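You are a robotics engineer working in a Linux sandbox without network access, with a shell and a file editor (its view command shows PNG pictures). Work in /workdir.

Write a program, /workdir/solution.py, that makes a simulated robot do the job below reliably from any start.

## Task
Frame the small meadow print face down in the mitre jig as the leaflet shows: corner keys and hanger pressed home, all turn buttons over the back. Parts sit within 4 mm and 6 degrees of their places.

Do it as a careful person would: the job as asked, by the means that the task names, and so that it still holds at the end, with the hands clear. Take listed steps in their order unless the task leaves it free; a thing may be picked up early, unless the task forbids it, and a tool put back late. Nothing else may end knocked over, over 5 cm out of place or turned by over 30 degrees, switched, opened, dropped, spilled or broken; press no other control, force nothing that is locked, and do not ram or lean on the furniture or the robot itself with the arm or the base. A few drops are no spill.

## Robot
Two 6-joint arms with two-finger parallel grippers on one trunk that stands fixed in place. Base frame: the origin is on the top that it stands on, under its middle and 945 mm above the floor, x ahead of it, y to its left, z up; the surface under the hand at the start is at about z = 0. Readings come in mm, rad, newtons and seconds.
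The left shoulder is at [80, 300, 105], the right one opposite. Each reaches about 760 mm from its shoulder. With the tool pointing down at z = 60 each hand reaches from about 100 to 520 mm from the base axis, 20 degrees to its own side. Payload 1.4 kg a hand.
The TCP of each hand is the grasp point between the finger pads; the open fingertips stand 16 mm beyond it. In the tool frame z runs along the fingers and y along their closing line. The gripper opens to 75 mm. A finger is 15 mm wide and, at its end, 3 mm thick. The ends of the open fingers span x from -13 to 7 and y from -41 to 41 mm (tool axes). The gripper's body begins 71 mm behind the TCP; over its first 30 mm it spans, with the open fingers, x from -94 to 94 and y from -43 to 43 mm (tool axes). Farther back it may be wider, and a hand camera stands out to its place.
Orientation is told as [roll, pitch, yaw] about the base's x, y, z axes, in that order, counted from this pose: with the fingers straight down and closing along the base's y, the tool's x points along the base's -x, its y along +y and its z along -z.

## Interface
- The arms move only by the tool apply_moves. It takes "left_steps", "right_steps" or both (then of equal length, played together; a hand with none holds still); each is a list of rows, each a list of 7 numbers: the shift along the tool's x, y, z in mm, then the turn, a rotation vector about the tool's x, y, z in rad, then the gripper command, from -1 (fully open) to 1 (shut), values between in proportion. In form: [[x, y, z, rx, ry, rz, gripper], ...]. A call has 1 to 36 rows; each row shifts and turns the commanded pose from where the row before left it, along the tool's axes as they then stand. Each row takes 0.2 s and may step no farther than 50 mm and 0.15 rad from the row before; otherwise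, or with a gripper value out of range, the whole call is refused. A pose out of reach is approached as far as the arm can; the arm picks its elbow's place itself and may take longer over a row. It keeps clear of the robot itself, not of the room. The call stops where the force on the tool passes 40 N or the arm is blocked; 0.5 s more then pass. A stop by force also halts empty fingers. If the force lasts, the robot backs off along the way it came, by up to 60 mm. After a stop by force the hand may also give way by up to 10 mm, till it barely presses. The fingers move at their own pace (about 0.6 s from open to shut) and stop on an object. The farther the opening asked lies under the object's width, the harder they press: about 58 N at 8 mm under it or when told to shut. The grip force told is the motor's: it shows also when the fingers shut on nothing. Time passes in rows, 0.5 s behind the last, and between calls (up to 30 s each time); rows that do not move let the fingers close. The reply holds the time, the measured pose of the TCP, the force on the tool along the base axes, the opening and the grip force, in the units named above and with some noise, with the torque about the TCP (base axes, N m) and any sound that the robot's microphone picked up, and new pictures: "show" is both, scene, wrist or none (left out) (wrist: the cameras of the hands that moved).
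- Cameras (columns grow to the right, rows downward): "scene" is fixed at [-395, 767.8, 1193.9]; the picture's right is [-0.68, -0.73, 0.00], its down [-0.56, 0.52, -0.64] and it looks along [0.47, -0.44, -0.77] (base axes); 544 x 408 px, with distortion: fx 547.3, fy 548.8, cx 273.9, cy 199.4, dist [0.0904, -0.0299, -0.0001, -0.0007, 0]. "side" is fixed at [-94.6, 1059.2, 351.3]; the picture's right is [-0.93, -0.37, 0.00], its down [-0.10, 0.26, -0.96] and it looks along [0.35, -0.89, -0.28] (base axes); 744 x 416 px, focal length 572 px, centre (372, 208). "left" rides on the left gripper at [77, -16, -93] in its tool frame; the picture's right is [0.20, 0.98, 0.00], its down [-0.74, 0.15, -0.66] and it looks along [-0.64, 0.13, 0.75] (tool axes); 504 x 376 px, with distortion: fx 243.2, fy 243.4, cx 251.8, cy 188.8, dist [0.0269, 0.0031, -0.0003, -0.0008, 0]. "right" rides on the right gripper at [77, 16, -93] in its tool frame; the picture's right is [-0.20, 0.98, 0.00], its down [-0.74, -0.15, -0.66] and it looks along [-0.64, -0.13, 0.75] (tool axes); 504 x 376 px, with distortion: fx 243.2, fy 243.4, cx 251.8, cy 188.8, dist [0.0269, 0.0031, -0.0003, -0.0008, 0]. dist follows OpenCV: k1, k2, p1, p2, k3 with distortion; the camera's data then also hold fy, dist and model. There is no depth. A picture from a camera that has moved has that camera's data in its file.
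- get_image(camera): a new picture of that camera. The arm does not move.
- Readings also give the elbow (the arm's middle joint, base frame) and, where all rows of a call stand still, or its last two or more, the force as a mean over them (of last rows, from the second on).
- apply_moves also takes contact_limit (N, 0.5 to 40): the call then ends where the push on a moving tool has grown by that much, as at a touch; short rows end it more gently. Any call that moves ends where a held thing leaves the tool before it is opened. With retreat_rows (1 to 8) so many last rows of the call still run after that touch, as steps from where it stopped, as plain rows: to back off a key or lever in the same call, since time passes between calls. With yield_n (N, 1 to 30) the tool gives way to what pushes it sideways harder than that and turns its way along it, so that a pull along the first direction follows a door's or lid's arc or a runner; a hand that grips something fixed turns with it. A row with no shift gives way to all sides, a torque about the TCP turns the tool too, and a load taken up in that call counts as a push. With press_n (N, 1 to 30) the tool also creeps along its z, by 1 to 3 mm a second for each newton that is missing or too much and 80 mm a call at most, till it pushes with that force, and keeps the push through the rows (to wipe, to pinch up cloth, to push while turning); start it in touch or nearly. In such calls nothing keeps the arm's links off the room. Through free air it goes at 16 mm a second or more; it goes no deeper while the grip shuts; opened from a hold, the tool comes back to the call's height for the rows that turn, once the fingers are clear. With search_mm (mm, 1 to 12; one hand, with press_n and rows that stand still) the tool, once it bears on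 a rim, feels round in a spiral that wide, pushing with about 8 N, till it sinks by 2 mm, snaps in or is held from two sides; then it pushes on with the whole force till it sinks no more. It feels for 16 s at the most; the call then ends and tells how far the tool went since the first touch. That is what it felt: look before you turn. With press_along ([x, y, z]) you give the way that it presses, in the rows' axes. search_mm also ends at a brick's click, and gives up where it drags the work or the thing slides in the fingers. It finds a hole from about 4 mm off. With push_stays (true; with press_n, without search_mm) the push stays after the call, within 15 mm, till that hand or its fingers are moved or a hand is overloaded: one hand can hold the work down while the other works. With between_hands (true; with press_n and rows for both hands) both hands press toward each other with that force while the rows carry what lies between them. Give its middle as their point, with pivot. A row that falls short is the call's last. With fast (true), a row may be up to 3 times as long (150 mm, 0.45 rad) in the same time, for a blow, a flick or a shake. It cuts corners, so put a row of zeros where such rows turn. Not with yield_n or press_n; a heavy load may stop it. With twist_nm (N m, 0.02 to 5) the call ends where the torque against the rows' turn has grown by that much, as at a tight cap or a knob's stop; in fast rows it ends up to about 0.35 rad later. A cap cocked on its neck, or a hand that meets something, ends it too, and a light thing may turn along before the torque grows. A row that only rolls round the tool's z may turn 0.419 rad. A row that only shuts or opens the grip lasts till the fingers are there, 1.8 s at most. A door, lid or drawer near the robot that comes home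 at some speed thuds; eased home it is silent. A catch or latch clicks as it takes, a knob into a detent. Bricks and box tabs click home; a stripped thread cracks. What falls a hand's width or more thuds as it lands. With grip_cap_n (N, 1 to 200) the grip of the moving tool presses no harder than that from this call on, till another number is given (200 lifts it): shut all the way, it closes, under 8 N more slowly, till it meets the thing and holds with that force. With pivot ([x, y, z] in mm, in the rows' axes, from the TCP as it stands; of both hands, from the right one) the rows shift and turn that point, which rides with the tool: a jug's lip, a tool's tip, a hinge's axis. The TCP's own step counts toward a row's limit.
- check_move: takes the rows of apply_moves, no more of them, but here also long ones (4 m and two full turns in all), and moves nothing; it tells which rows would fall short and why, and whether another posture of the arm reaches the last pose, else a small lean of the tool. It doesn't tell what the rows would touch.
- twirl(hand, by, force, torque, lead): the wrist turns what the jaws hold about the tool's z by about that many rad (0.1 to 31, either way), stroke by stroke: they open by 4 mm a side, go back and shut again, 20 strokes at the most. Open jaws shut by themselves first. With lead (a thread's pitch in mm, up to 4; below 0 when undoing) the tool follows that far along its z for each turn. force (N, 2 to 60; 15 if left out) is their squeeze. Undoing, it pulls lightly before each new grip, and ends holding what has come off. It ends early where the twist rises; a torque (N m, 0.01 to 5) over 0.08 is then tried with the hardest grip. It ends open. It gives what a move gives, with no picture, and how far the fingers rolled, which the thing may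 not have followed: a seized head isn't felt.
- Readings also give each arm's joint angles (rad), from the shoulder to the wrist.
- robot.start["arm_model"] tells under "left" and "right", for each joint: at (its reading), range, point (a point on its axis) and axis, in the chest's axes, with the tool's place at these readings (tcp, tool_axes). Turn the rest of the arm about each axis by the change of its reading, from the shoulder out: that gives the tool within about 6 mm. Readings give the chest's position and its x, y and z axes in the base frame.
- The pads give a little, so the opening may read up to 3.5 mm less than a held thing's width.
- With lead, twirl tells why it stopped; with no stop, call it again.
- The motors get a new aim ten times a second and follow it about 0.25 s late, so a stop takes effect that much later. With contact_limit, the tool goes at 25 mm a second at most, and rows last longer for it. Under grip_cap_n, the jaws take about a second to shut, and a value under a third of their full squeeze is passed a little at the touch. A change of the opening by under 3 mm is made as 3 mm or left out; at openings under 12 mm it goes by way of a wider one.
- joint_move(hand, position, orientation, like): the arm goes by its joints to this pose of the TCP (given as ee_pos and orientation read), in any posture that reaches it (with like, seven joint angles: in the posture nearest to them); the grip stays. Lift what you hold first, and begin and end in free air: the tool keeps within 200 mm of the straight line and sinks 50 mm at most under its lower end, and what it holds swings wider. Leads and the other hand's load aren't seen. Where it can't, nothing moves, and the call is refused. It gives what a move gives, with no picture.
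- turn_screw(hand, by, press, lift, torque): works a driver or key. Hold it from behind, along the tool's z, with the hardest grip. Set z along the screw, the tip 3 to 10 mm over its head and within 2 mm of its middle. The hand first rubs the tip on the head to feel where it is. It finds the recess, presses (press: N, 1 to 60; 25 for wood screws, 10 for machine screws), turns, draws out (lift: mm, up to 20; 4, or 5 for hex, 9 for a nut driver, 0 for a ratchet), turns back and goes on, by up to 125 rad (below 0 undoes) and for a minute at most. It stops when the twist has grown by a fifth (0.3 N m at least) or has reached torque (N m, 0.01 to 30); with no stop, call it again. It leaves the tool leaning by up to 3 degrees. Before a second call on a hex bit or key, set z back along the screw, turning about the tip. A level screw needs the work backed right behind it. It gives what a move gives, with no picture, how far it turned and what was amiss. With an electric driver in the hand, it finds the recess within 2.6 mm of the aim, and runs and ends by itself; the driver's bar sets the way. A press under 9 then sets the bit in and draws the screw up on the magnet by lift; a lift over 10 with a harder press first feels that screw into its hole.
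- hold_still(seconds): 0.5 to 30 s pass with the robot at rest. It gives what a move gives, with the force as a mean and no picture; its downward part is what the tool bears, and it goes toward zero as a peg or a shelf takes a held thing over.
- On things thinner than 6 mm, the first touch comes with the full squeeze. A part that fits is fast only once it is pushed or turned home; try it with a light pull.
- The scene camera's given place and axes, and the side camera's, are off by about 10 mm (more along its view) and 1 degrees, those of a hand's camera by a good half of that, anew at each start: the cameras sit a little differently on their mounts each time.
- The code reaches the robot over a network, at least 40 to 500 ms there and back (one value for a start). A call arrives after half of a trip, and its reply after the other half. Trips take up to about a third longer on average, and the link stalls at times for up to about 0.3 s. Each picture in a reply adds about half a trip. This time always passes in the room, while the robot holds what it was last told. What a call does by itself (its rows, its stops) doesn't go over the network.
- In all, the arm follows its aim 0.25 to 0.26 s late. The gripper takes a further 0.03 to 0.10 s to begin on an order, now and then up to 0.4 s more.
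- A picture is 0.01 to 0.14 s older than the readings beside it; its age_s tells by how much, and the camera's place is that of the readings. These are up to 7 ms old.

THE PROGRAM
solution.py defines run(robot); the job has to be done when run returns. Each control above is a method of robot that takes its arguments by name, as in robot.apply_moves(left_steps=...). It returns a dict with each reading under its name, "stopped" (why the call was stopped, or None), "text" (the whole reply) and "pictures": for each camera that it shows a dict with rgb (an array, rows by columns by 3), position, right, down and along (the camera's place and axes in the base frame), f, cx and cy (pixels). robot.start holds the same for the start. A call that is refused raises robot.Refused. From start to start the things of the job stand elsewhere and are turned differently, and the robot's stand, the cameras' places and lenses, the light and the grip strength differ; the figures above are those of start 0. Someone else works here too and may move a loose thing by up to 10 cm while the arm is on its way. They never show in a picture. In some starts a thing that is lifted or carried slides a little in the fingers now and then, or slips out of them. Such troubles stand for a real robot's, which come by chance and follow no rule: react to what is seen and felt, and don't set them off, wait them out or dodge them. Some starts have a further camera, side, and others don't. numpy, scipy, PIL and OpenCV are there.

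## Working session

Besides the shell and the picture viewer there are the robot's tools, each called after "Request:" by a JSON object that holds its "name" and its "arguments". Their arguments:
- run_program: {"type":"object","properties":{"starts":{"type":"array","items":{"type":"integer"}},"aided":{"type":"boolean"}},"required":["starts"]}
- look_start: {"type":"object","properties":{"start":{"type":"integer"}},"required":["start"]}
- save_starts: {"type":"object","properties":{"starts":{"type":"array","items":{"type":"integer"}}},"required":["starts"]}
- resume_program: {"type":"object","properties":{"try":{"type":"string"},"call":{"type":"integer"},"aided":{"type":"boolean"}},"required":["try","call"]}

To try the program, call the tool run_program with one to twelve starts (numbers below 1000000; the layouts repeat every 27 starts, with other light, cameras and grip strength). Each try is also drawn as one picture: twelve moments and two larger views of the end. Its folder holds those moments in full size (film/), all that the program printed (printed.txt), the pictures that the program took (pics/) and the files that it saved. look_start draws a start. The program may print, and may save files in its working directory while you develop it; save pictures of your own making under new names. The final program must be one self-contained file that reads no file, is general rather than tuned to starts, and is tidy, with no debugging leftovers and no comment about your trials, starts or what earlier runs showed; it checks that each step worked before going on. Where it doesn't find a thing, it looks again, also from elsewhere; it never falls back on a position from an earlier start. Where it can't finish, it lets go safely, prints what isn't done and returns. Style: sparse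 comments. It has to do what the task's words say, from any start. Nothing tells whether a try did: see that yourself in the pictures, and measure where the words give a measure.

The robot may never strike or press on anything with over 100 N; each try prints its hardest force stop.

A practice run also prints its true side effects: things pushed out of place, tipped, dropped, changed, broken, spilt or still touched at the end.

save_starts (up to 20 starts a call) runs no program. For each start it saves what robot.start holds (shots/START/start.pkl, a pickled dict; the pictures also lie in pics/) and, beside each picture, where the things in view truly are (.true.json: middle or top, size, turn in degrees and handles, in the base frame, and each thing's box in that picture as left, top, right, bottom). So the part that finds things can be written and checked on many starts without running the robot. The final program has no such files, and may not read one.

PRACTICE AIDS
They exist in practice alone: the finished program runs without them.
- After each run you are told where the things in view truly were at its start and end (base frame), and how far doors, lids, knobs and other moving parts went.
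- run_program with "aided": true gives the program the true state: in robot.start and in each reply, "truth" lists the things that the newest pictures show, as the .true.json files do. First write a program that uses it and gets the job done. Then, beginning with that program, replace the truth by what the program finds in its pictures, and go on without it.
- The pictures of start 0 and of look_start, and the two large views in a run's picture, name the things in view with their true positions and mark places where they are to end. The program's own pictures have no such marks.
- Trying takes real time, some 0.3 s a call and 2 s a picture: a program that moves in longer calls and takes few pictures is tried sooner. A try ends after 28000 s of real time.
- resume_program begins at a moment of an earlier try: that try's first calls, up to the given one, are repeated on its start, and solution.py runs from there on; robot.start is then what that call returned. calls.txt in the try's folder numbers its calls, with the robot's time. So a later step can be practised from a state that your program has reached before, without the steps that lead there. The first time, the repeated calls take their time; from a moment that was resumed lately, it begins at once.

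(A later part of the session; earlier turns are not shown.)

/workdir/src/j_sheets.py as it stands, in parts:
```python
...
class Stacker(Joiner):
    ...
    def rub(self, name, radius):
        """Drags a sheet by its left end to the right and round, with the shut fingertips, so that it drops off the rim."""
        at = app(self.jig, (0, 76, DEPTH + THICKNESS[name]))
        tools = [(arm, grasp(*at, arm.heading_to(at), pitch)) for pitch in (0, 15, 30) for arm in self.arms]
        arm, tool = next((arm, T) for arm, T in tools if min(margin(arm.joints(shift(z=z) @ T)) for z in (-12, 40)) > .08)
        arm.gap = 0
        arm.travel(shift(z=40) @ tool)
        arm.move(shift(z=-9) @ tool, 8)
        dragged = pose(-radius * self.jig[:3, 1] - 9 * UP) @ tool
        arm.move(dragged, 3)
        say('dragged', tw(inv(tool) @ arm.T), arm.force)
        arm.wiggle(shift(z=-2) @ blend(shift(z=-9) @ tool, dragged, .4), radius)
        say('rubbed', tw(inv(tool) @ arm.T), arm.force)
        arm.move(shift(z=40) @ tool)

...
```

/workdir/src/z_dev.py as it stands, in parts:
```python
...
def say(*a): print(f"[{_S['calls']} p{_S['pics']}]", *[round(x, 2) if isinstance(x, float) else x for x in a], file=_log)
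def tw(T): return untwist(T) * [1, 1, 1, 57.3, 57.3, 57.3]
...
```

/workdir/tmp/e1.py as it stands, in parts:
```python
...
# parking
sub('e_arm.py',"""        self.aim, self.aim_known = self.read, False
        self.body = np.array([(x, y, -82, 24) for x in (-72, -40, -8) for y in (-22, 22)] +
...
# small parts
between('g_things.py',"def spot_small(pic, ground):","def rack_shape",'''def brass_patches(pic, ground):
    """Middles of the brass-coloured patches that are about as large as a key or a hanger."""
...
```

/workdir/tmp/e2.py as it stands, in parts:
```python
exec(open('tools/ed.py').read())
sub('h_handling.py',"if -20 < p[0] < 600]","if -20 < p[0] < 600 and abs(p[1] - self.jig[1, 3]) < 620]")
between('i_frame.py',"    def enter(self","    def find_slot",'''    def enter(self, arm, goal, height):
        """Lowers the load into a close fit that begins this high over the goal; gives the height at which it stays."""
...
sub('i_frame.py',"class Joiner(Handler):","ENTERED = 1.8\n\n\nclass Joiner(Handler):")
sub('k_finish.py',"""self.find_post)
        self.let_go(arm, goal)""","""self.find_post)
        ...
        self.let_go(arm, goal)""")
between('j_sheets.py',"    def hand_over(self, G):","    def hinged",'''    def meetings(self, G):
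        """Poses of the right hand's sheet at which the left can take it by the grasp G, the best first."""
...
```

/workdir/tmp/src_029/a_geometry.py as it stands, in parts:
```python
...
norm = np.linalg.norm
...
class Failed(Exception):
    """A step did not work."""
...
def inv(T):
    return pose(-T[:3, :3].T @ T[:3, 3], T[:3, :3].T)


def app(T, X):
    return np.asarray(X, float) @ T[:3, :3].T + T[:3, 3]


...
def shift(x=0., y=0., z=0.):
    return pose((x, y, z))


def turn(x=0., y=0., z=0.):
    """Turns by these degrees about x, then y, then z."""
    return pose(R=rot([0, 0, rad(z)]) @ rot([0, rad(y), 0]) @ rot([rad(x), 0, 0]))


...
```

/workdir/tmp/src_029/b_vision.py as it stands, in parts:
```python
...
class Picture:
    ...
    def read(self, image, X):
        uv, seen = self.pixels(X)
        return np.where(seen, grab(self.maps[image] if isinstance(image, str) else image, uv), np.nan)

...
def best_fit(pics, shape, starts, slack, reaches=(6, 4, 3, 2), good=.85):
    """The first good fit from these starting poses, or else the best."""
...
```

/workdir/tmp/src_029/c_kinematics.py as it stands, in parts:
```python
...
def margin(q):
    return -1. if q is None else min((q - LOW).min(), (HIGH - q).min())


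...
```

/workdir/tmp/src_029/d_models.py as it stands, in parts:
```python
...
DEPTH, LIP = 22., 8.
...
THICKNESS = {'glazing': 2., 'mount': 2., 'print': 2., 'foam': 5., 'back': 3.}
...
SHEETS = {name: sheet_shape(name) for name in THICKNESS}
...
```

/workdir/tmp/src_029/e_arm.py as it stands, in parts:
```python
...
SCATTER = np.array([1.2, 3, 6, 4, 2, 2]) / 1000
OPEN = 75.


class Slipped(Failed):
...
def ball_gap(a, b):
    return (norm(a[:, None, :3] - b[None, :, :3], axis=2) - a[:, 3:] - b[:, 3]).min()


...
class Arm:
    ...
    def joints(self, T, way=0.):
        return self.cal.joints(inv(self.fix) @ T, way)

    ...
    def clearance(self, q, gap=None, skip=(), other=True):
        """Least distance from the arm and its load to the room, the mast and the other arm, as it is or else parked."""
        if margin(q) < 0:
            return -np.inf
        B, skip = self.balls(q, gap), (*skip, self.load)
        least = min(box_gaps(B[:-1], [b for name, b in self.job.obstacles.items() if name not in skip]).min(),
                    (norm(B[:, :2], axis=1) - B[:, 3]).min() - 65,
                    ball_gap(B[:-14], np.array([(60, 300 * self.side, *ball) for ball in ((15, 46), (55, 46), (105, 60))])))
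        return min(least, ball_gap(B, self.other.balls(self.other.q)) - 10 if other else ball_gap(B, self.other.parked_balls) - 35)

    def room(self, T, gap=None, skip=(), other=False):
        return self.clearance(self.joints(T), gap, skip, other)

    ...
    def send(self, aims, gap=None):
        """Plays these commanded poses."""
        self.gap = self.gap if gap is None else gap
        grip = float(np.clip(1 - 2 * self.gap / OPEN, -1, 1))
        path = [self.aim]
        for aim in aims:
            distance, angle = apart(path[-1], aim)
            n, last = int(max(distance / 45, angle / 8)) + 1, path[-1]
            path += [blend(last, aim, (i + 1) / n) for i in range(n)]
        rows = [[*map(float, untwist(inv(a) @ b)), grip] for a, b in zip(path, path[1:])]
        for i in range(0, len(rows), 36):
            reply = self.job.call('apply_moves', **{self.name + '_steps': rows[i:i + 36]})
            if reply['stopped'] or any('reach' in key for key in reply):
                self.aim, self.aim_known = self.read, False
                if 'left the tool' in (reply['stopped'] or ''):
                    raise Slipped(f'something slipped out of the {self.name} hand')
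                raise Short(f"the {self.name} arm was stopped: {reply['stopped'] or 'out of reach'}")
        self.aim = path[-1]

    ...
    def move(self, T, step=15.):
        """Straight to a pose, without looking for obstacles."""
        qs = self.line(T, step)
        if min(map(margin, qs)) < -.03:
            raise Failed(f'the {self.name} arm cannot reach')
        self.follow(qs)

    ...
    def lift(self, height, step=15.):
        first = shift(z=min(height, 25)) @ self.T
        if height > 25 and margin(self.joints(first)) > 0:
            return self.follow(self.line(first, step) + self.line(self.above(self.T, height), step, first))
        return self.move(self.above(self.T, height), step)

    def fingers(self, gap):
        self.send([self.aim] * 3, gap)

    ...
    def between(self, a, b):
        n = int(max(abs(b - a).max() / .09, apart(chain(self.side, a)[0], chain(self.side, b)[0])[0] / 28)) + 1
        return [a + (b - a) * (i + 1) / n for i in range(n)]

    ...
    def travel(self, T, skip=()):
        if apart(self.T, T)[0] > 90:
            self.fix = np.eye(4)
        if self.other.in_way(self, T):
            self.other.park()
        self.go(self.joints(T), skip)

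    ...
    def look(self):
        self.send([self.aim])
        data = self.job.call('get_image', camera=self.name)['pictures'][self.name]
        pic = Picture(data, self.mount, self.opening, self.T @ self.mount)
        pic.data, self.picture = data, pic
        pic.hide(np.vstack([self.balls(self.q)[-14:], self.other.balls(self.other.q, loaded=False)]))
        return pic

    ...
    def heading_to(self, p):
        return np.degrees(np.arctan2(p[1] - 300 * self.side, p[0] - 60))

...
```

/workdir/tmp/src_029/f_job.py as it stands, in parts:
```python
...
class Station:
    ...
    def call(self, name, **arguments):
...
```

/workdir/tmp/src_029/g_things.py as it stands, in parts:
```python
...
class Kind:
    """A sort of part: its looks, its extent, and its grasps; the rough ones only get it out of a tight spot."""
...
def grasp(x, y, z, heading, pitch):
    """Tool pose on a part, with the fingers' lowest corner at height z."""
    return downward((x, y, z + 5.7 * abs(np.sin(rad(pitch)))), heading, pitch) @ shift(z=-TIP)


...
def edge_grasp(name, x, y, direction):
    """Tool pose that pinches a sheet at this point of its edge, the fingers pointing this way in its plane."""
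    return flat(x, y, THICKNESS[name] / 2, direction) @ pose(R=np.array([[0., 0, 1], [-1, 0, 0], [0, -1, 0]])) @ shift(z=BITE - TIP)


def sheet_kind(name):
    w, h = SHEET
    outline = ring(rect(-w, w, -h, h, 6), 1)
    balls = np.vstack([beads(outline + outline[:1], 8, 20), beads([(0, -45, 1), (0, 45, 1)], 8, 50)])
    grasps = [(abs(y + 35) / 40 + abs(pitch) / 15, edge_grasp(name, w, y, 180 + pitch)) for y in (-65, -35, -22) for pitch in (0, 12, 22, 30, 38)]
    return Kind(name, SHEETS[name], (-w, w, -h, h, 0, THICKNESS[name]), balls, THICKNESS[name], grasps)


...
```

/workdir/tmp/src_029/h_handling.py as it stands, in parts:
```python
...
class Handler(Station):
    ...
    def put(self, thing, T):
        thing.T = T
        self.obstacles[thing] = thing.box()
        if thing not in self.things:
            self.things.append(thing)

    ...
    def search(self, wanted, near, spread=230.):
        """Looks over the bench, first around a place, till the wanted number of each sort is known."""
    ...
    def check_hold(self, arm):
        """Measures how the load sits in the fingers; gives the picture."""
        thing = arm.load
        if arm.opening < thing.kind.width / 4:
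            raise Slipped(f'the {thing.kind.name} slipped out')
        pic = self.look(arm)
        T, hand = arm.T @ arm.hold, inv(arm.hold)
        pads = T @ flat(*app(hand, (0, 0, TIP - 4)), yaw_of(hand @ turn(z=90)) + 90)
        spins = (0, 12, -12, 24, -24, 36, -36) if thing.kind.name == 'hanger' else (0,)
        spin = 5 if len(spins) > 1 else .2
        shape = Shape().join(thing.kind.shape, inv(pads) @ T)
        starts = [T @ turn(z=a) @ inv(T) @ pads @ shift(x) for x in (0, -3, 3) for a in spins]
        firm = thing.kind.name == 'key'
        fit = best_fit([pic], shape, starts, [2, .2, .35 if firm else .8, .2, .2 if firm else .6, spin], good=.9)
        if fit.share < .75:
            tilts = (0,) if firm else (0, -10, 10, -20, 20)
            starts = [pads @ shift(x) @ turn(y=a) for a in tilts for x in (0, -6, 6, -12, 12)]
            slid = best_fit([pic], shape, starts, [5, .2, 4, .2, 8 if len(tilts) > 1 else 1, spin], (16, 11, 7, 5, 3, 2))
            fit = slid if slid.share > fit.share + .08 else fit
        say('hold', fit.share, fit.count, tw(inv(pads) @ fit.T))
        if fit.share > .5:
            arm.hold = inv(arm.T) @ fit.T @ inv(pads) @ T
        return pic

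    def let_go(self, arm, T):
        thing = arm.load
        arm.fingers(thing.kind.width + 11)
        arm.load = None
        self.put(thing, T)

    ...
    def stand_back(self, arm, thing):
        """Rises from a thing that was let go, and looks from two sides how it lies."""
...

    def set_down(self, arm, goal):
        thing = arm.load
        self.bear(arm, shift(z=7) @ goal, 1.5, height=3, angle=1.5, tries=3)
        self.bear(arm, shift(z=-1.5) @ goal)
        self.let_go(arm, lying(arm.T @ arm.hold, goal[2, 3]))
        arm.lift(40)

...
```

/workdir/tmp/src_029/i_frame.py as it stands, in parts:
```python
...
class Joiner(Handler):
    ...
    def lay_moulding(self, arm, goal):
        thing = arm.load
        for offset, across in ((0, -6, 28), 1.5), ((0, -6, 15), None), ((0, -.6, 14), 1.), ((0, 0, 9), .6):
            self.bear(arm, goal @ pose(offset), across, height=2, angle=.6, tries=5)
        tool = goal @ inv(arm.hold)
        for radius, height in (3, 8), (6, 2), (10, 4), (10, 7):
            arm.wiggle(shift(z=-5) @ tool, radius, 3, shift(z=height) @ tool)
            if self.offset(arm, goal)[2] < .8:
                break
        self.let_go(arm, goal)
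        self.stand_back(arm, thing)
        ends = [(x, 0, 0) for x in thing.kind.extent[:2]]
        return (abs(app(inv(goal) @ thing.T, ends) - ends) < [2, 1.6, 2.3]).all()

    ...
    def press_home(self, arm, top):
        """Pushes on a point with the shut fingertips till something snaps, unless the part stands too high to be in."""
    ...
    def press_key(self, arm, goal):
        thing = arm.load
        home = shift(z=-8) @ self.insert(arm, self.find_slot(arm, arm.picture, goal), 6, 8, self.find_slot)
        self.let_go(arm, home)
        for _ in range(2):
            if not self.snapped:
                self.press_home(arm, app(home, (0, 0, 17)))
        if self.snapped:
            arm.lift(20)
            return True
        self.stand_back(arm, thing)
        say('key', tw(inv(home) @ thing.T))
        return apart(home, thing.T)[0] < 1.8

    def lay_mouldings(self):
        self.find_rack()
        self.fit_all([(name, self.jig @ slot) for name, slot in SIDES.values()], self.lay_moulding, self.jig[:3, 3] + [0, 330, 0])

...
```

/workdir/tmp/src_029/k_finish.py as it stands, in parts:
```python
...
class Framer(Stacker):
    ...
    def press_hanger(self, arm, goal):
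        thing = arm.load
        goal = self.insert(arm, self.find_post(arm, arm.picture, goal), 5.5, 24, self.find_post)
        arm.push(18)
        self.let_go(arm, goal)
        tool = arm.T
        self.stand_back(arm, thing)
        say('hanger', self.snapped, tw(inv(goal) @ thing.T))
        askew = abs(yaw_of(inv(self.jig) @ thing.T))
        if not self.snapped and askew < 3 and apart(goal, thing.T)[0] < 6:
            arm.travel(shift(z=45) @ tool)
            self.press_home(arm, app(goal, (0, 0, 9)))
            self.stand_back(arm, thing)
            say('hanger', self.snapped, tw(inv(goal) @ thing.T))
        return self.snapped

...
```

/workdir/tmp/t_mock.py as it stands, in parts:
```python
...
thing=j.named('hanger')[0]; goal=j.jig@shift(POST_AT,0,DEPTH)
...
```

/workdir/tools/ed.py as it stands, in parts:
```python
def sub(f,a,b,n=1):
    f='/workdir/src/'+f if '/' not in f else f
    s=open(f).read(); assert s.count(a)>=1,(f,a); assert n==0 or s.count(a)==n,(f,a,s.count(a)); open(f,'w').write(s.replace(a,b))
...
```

```bash
cd /workdir && grep -n -B12 -A3 "TROUBLE" runs/029_start8/log.txt | cut -c1-170 | head -40; echo; python - <<'E'
import glob,re
v=[];h=[]
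for f in sorted(glob.glob('runs/02[5-9]_start*/log.txt')):
    L=open(f).read().split('\n'); kind=None
    for i,l in enumerate(L):
        m=re.search(r' plan (\w+)',l)
        if m: kind=m[1]
        if ' hold ' in l:
            x=[float(t) for t in re.findall(r'-?\d+\.\d*',l.split('hold')[1])]
            if x[0]<.8 or abs(x[1])>3 or abs(x[3])>1.5: h.append((f[5:17],l.split(']')[0],kind,x))
        if (' tips ' in l) and ' offset ' in L[i-1]:
            v.append(float(re.findall(r'-?\d+\.\d*',L[i-1].split('offset')[1])[2]))
print(sorted(v))
for x in h: print(*x)
E
```

```text
118-[330 p54] tips [ 1.64 -1.06 -2.86  0.11  0.16  0.19] [-0.6 -0.4  1.7]
119-[334 p54] push 12.0 [ 2.7 -4.   1.1] [ 376.3  -186.2    36.87] False
120-[335 p54] push 24.0 [ 3.8 -6.8  3. ] [ 378.17 -189.23   33.24] False
121-[336 p54] push 36.0 [ 1.6 -3.9  4.8] [ 377.85 -189.26   32.58] False
122-[337 p54] push 48.0 [ 1.9 -3.2  8.5] [ 378.05 -189.15   31.79] False
123-[338 p54] push 60.0 [-0.7  0.2 11.4] [ 378.57 -189.5    31.  ] False
124-[339 p54] push 72.0 [-3.1  2.7 14.8] [ 378.65 -189.34   30.13] False
125-[340 p54] push 84.0 [-4.2  4.6 18.5] [ 378.9  -189.37   28.95] False
126-[341 p54] push 93.58 [-7.   7.2 20. ] [ 378.84 -189.66   28.66] False
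127-[347 p55] anchor 0.0 0 [0. 0. 0. 0. 0. 0.]
128-[350 p56] anchor 0.88 113 [ 0.29 -0.16 -0.19  0.02  0.01  0.  ]
129-[350 p56] refit 0.0 0 [0. 0. 0. 0. 0. 0.]
130:[350 p56] TROUBLE the key is not where it was put
131-[355 p57] anchor 0.93 293 [ 0.66  1.36 -0.04  0.01  0.02  0.02]
132-[355 p57] patch [ 344.47 -147.06   24.1 ]
133-[358 p58] anchor 0.91 405 [-0.31 -1.2   0.12 -0.03  0.03 -0.04]

[-4.08, -3.98, -3.88, -3.78, -3.58, -3.54, -3.52, -3.52, -3.44, -3.4, -3.33, -3.23, -3.17, -3.04, -2.83, -2.82, -2.81, -2.75, -2.71, -2.64, -2.6, -2.49, -2.43, -2.4, -2.34, -2.21, -2.19, -2.04, -1.97, -1.91, -1.67, -1.62, -1.47, -0.31, -0.3, 0.06, 1.46]
028_start1/l [95 p26 short [0.7, -0.3, 0.0, 0.49, 0.05, -0.34, -0.07]
028_start1/l [208 p40 short [0.66, -0.02, 0.06, 0.75, -0.03, 0.16, -0.08]
028_start1/l [225 p42 short [0.61, -0.87, -0.04, 0.33, -0.08, -0.51, 0.0]
028_start11/ [571 p89 key [0.53, -0.24, -0.01, 0.03, -0.0, 0.02, -0.0]
028_start11/ [574 p90 key [0.58, 0.16, -0.02, 0.02, -0.0, 0.04, 0.0]
028_start11/ [584 p91 key [0.55, -0.03, -0.02, 0.03, -0.01, 0.03, -0.01]
028_start11/ [595 p92 key [0.55, 0.02, -0.02, 0.03, -0.01, 0.03, -0.01]
028_start11/ [604 p93 key [0.5, 0.0, -0.02, 0.02, -0.0, 0.03, -0.0]
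028_start11/ [615 p94 key [0.5, 0.02, -0.02, 0.03, -0.01, 0.03, -0.0]
028_start11/ [628 p95 key [0.5, 0.0, -0.02, 0.02, -0.0, 0.03, -0.0]
028_start11/ [641 p96 key [0.5, -0.0, -0.02, 0.03, -0.0, 0.03, -0.0]
028_start11/ [657 p97 key [0.5, -0.02, -0.02, 0.03, -0.0, 0.03, -0.0]
028_start11/ [684 p98 key [0.5, -0.02, -0.02, 0.02, -0.0, 0.03, -0.0]
028_start11/ [698 p99 key [0.5, -0.04, -0.02, 0.02, -0.0, 0.03, -0.0]
028_start11/ [707 p100 key [0.5, -0.04, -0.02, 0.02, -0.0, 0.03, -0.0]
028_start11/ [718 p101 key [0.5, -0.09, -0.01, 0.02, -0.0, 0.03, -0.0]
028_start11/ [728 p102 key [0.5, -0.14, -0.02, 0.03, -0.0, 0.03, -0.0]
028_start11/ [745 p105 key [0.77, 4.68, 0.04, 4.75, 0.0, -0.43, 0.0]
028_start11/ [759 p107 key [0.82, 1.93, 0.15, 2.96, 0.01, -0.57, 0.01]
028_start11/ [768 p108 key [0.83, 2.79, 0.14, 4.05, 0.02, -0.37, 0.02]
028_start11/ [778 p109 key [0.74, 1.27, 0.18, 2.08, 0.02, -0.58, 0.03]
028_start11/ [791 p110 key [0.7, 0.04, 0.13, 0.3, 0.02, -0.23, 0.01]
028_start11/ [810 p111 key [0.7, 2.18, 0.16, 2.94, 0.02, -0.38, 0.02]
028_start11/ [823 p112 key [0.74, 0.35, 0.13, 0.61, 0.02, -0.21, 0.02]
028_start11/ [836 p113 key [0.7, 0.44, 0.13, 0.59, 0.02, -0.2, 0.01]
028_start11/ [857 p114 key [0.83, 2.19, 0.18, 2.8, 0.02, -0.26, 0.03]
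028_start11/ [867 p115 key [0.74, -0.02, 0.13, 0.3, 0.02, -0.22, 0.01]
028_start11/ [893 p116 key [0.74, 0.3, 0.14, 0.31, 0.02, -0.22, 0.02]
028_start11/ [907 p117 key [0.78, 0.48, 0.14, 0.62, 0.02, -0.19, 0.02]
028_start11/ [916 p118 key [0.77, 0.09, 0.12, 0.3, 0.02, -0.2, 0.02]
028_start11/ [997 p139 key [0.86, 4.56, 0.1, 3.74, 0.01, -0.65, 0.01]
028_start11/ [1016 p141 key [0.86, 2.9, 0.09, 3.93, 0.01, -0.39, 0.01]
028_start11/ [1033 p142 key [0.77, 0.2, 0.09, 0.4, 0.02, -0.24, 0.03]
028_start11/ [1044 p143 key [0.86, 2.78, 0.17, 4.02, 0.02, -0.32, 0.02]
028_start11/ [1072 p144 key [0.7, 0.24, 0.09, 0.4, 0.02, -0.24, 0.03]
028_start11/ [1087 p145 key [0.65, 0.21, 0.11, 0.38, 0.02, -0.24, 0.02]
028_start11/ [1098 p146 key [0.68, 0.26, 0.07, 0.38, 0.02, -0.23, 0.02]
028_start11/ [1124 p147 key [0.83, 1.8, 0.15, 2.44, 0.02, -0.38, 0.02]
028_start11/ [1138 p148 key [0.73, -0.08, 0.07, 0.04, 0.01, -0.24, 0.01]
028_start11/ [1148 p149 key [0.77, 0.35, 0.06, 0.42, 0.02, -0.23, 0.02]
028_start11/ [1175 p150 key [0.73, -0.04, 0.08, 0.05, 0.01, -0.25, 0.01]
028_start11/ [1202 p151 key [0.78, 0.25, 0.12, 0.32, 0.02, -0.21, 0.02]
028_start11/ [1303 p174 key [0.57, 2.14, -0.03, -0.15, 0.0, -0.13, 0.01]
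028_start13/ [94 p26 short [0.72, -0.51, 0.11, 1.28, 0.06, 0.21, 0.02]
028_start13/ [110 p28 short [0.77, -2.17, -0.09, -0.29, -0.02, -0.03, -0.13]
028_start13/ [191 p40 short [0.79, -1.03, 0.1, 0.74, 0.02, 0.15, 0.14]
028_start19/ [836 p117 hanger [0.97, -0.52, -0.1, -4.72, -0.03, -16.27, 0.43]
028_start26/ [90 p24 short [0.71, 0.28, 0.06, 0.27, 0.04, -0.27, -0.08]
028_start26/ [149 p32 long [0.78, -0.87, 0.02, -0.04, 0.06, 0.08, 0.06]
028_start26/ [183 p36 short [0.84, -1.64, 0.06, 1.6, 0.01, -0.02, -0.08]
028_start26/ [1003 p125 hanger [0.78, 0.21, 0.03, 0.52, -0.02, 0.15, -0.81]
028_start4/l [140 p31 long [0.56, -2.02, 0.04, -0.73, -0.03, -0.13, 0.16]
028_start5/l [147 p42 short [0.73, 0.17, -0.03, 0.69, 0.12, 0.02, 0.32]
028_start5/l [236 p52 long [0.79, -1.64, -0.12, -0.13, 0.07, 0.09, 0.24]
028_start5/l [435 p74 key [0.96, -0.5, -0.1, -3.28, -0.04, 0.48, -0.03]
028_start7/l [195 p39 short [0.75, -1.31, -0.0, -1.07, 0.01, 0.04, 0.04]
028_start8/l [91 p24 short [0.79, 0.54, 0.08, 0.58, 0.08, -0.32, -0.03]
028_start8/l [173 p34 long [0.73, -0.56, 0.17, -2.14, 0.05, 0.01, 0.1]
029_start1/l [106 p29 short [0.66, -0.52, -0.04, 0.63, 0.02, 0.0, -0.09]
029_start1/l [180 p39 long [0.77, -1.78, -0.15, 0.96, 0.03, 0.13, -0.05]
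029_start1/l [242 p47 short [0.72, -0.53, 0.04, 0.73, 0.03, -0.16, -0.03]
029_start1/l [258 p49 short [0.6, -1.74, -0.06, 0.31, -0.06, -0.44, 0.02]
029_start1/l [336 p62 key [0.71, -0.05, -0.03, -0.15, -0.01, 0.02, -0.0]
029_start11/ [157 p32 long [0.95, 0.0, 0.09, 1.51, -0.05, 0.12, 0.24]
029_start12/ [154 p33 long [0.95, -0.89, -0.0, 2.34, 0.1, 0.63, 0.16]
029_start12/ [425 p65 key [0.75, 0.14, -0.01, -0.07, -0.0, -0.0, -0.01]
029_start13/ [113 p30 short [0.76, -0.65, 0.04, 1.2, 0.0, -0.13, -0.16]
029_start13/ [128 p32 short [0.77, -1.58, -0.06, -0.49, -0.0, -0.19, -0.02]
029_start13/ [215 p44 short [0.78, -0.94, 0.17, 0.43, -0.04, -0.04, -0.02]
029_start25/ [232 p45 short [0.77, 0.18, -0.09, 0.45, -0.06, -0.54, 0.06]
029_start25/ [401 p65 key [0.0, -0.41, -0.06, -0.11, -0.01, -0.0, -0.01]
029_start3/l [93 p24 short [0.9, 0.58, 0.13, -1.86, 0.08, -0.02, 0.12]
029_start3/l [798 p104 hanger [0.68, -0.69, -0.31, 0.73, -0.04, 0.42, 1.33]
029_start6/l [237 p44 short [0.63, -0.58, 0.26, -3.82, -0.03, 1.15, 0.22]
029_start7/l [209 p45 short [0.7, -0.01, 0.18, -2.82, 0.03, 0.04, 0.1]
029_start8/l [90 p24 short [0.61, -0.16, 0.01, 0.74, -0.02, -0.43, -0.12]
029_start8/l [172 p34 long [0.77, -0.87, 0.04, -6.22, 0.02, 0.74, -0.05]
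029_start8/l [303 p53 key [0.86, -15.58, -0.06, -5.55, -0.01, -0.15, -0.0]
029_start9/l [94 p25 short [0.7, -0.53, -0.03, 0.19, 0.04, -0.08, -0.02]
029_start9/l [199 p39 short [0.66, -2.68, -0.11, -0.15, 0.08, -0.25, 0.19]
029_start9/l [220 p41 short [0.72, -0.74, -0.09, 0.09, -0.02, -0.41, -0.01]
```

```bash
cd /workdir && python - <<'E'
exec(open('tools/ed.py').read())
# sheets' grasps
between('g_things.py',"    grasps = [(abs(y + 35) / 40","    return Kind(name, SHEETS[name]","""    grasps = [(abs(y + 35) / 40 + pitch / 15 + max(0, 2 * pitch + .6 * y - 35) / 3, edge_grasp(name, w, y, 180 + pitch))
              for y in (-76, -62, -35, -22) for pitch in (0, 12, 22, 30, 38, 44, 50)]
""")
# own foot, other foot, mast
sub('e_arm.py',"""                    (norm(B[:, :2], axis=1) - B[:, 3]).min() - 65,
                    ball_gap(B[:-14], np.array([(60, 300 * self.side, *ball) for ball in ((15, 46), (55, 46), (105, 60))])))
""","""                    (norm(B[:, :2], axis=1) - B[:, 3]).min() - 55, ball_gap(B[:-14], FEET))
""")
sub('e_arm.py',"OPEN = 75.\n","OPEN = 75.\nFEET = np.array([(60, y, z, radius) for y in (300, -300) for z, radius in ((15, 46), (55, 48), (105, 68))], float)\n")
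sub('e_arm.py',"""            reply = self.job.call('apply_moves', **{self.name + '_steps': rows[i:i + 36]})
            if reply['stopped'] or any('reach' in key for key in reply):
                self.aim, self.aim_known = self.read, False
""","""            lead = self.aim @ inv(self.read)
            reply = self.job.call('apply_moves', **{self.name + '_steps': rows[i:i + 36]})
            if reply['stopped'] or any('reach' in key for key in reply):
                self.aim, self.aim_known = self.read if reply['stopped'] or i else lead @ self.read, False
""")
sub('h_handling.py',"""            starts = [pads @ shift(x) @ turn(y=a) for a in tilts for x in (0, -6, 6, -12, 12)]
            slid = best_fit([pic], shape, starts, [5, .2, 4, .2, 8 if len(tilts) > 1 else 1, spin], (16, 11, 7, 5, 3, 2))
            fit = slid if slid.share > fit.share + .08 else fit
""","""            starts = [pads @ shift(z=z) @ turn(y=a) for a in tilts for z in (-2, -5, -8)]
            slid = best_fit([pic], shape, starts, [1.5, .2, 3, .2, 1 if firm else 8, spin], (11, 7, 5, 3, 2))
            x, _, z = app(inv(pads), slid.T[:3, 3])
            fit = slid if slid.share > fit.share + .08 and abs(x) < 4 and -11 < z < 2.5 else fit
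""")
sub('h_handling.py',"""    def set_down(self, arm, goal):""","""    def point_at(self, at):
        \"\"\"Brings the shut fingertips of the better placed hand over a point; gives the arm and its pose on the point.\"\"\"
        options = []
        for arm, aside, pitch in itertools.product(self.arms, (0, 35, -35), (0, 15, 30)):
            T = grasp(*at, arm.heading_to(at) + aside, pitch)
            spare = min(margin(arm.joints(shift(z=z) @ T)) for z in (-30, 40))
            if spare > .05:
                options.append((10 * min(spare, .25) + min(arm.room(shift(z=30) @ T, 0), 20) / 5 - pitch / 15 - abs(aside) / 60, arm, T))
        if not options:
            raise Failed('the frame is out of reach')
        _, arm, T = max(options, key=lambda option: option[0])
        arm.gap = OPEN
        arm.travel(shift(z=40) @ T)
        self.look(arm)
        arm.fingers(0)
        return arm, T

    def set_down(self, arm, goal):""")
between('j_sheets.py',"        at = app(self.jig, (0, 76, DEPTH","        arm.move(shift(z=-9) @ tool, 8)","""        arm, tool = self.point_at(app(self.jig, (0, 76, DEPTH + THICKNESS[name])))
""")
between('i_frame.py',"        self.let_go(arm, home)\n","    def lay_mouldings","""        top = app(home, (0, 0, 17))
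        self.let_go(arm, home)
        for attempt in range(3):
            arm = self.point_at(top)[0] if attempt else arm
            if not self.snapped:
                with suppress(Short):
                    self.press_home(arm, top)
            if self.snapped:
                self.put(thing, home)
                arm.lift(20)
                return True
            self.stand_back(arm, thing)
            say('key', tw(inv(home) @ thing.T))
            x, y, z = app(inv(home), thing.T[:3, 3])
            if np.hypot(x, y) > 2.5 or not 1.8 < z < 11:
                return norm((x, y, z)) < 2
        return False

""")
sub('k_finish.py',"""        tool = arm.T
        self.stand_back""","""        self.stand_back""")
sub('k_finish.py',"""            arm.travel(shift(z=45) @ tool)
            self.press_home(arm, app(goal, (0, 0, 9)))
""","""            top = app(goal, (0, 0, 9))
            arm = self.point_at(top)[0]
            self.press_home(arm, top)
""")
E
./build.sh dev/full.py; cat tmp/t_mock.py | head -60; (time python tmp/t_plan.py 0 1 2 3 4 5 6 7 8 9 10 11 12 > tmp/p1.txt) 2>&1 | grep real & python tmp/t_plan.py 13 14 15 16 17 18 19 20 21 23 24 25 26 > tmp/p2.txt; wait; cat tmp/p1.txt tmp/p2.txt
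```

```text
2156 solution.py
src=open('/workdir/tmp/t_plan.py').read().split("if __name__")[0]; exec(src)
import traceback
_S={'calls':0}
j=setup(2); P=loadpics('024_start2')
j.robot.r['pictures']={'left':P[36].data,'right':P[53].data}; j.calibrated=True
for a in j.arms: a.aim_known=True; a.park(); a.look()
for t in j.named(*LENGTHS): j.forget(t)
for name,slot in SIDES.values(): t=Thing(KINDS[name],None); j.put(t,j.jig@slot); t.placed=True
def attempt(f,*a):
    try: print(f.__name__,f(*a))
    except Failed as e: print(f.__name__,'Failed',e)
goal=j.jig@CORNERS[0]@shift(z=16)
k,thing,((arm,i),T,last)=j.next_carry([('key',goal)],Counter())
attempt(j.pick,arm,thing,i)
arm.load,arm.hold=thing,inv(thing.kind.grasps[i][1]); arm.gap=20; arm.lift(60)
attempt(j.carry,arm,T); attempt(j.press_key,arm,T)
print(arm.load, j.robot.n)
arm.load=thing; arm.gap=20; print(j.recover(arm,thing,Failed('x')), thing.T[:3,3])
attempt(j.search,{'key':5},np.array([300,-300,0.]))
thing=j.named('hanger')[0]; goal=j.jig@shift(POST_AT,0,DEPTH)
k,thing,((arm,i),T,last)=j.next_carry([('hanger',goal)],Counter())
arm.load,arm.hold=thing,inv(thing.kind.grasps[i][1]); arm.gap=18
attempt(j.carry,arm,T); attempt(j.press_hanger,arm,T)
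for a in j.arms: attempt(j.withdraw,a)
real	3m22.730s
0 115.0 [2, 2, 4, 1] L(6 s)LLL LRlLR 14 15 16 18 19 R
1 -85.0 [2, 2, 4, 1] l(11 s)RRLlR RRRR 15 8 18 14 9 R
2 -85.0 [2, 2, 4, 1] RlRLlR RLRrR 15 10 19 16 10 R
3 115.0 [2, 2, 4, 1] L(7 s)LLL LRLrL 17 16 20 20 20 rL
4 -85.0 [2, 2, 4, 1] l(12 s)RLLL RRrRrR 17 14 20 19 18 R
5 -85.0 [2, 2, 4, 1] RlRLL RRRrR 16 14 20 19 18 R
6 -85.0 [2, 2, 3, 1] l(11 s)RRLlR RRR 18 17 21 21 20 R
7 115.0 [2, 2, 4, 1] LLLlL LRrLR 11 12 13 14 16 R
8 -85.0 [2, 2, 3, 1] l(11 s)RRLlR RLrR 17 16 21 20 19 rR
9 -85.0 [2, 2, 4, 1] l(11 s)RRLlR RRRR 15 14 19 18 18 R
10 115.0 [2, 2, 3, 0] LLlLlL LRrL 15 15 18 18 19
11 115.0 [2, 2, 4, 1] LLLlL rLRrLrL 18 18 21 22 22 R
12 115.0 [2, 2, 4, 1] LLLlL LRrLrL 15 14 14 18 18 R
13 -85.0 [2, 2, 4, 1] l(11 s)RRLlR RRrRrR 17 15 20 20 18 rR
14 115.0 [2, 2, 4, 1] LLLlL LRrLR 15 16 18 20 20 R
15 -85.0 [2, 2, 4, 1] l(10 s)RRLlR RRRL 15 10 18 14 10 R
16 115.0 [2, 2, 4, 1] LLLlL LRLR 15 15 18 18 19 R
17 -85.0 [2, 2, 4, 1] l(10 s)RRlRlR RRRrR 18 16 21 20 20 R
18 115.0 [2, 2, 4, 1] LLLlL LRLR 17 18 20 22 22 R
19 -85.0 [2, 2, 4, 1] l(10 s)RRLL RRRrR 17 14 21 20 17 R
20 -85.0 [2, 2, 4, 1] l(10 s)RLLlR RRRR 15 10 15 16 14 R
21 -85.0 [2, 2, 3, 1] l(12 s)RRlRlR RRR 15 12 18 16 14 rR
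23 115.0 [2, 2, 4, 1] LLLlL LRrLR 13 14 13 18 18 R
24 -85.0 [2, 2, 4, 1] l(11 s)RRLlR RRRrR 18 16 21 20 20 R
25 -85.0 [2, 2, 4, 1] RRLlR RRrRrR 15 14 18 18 18 R
26 115.0 [2, 2, 4, 1] LLLlL rLRrLR 13 16 14 18 20 L
```

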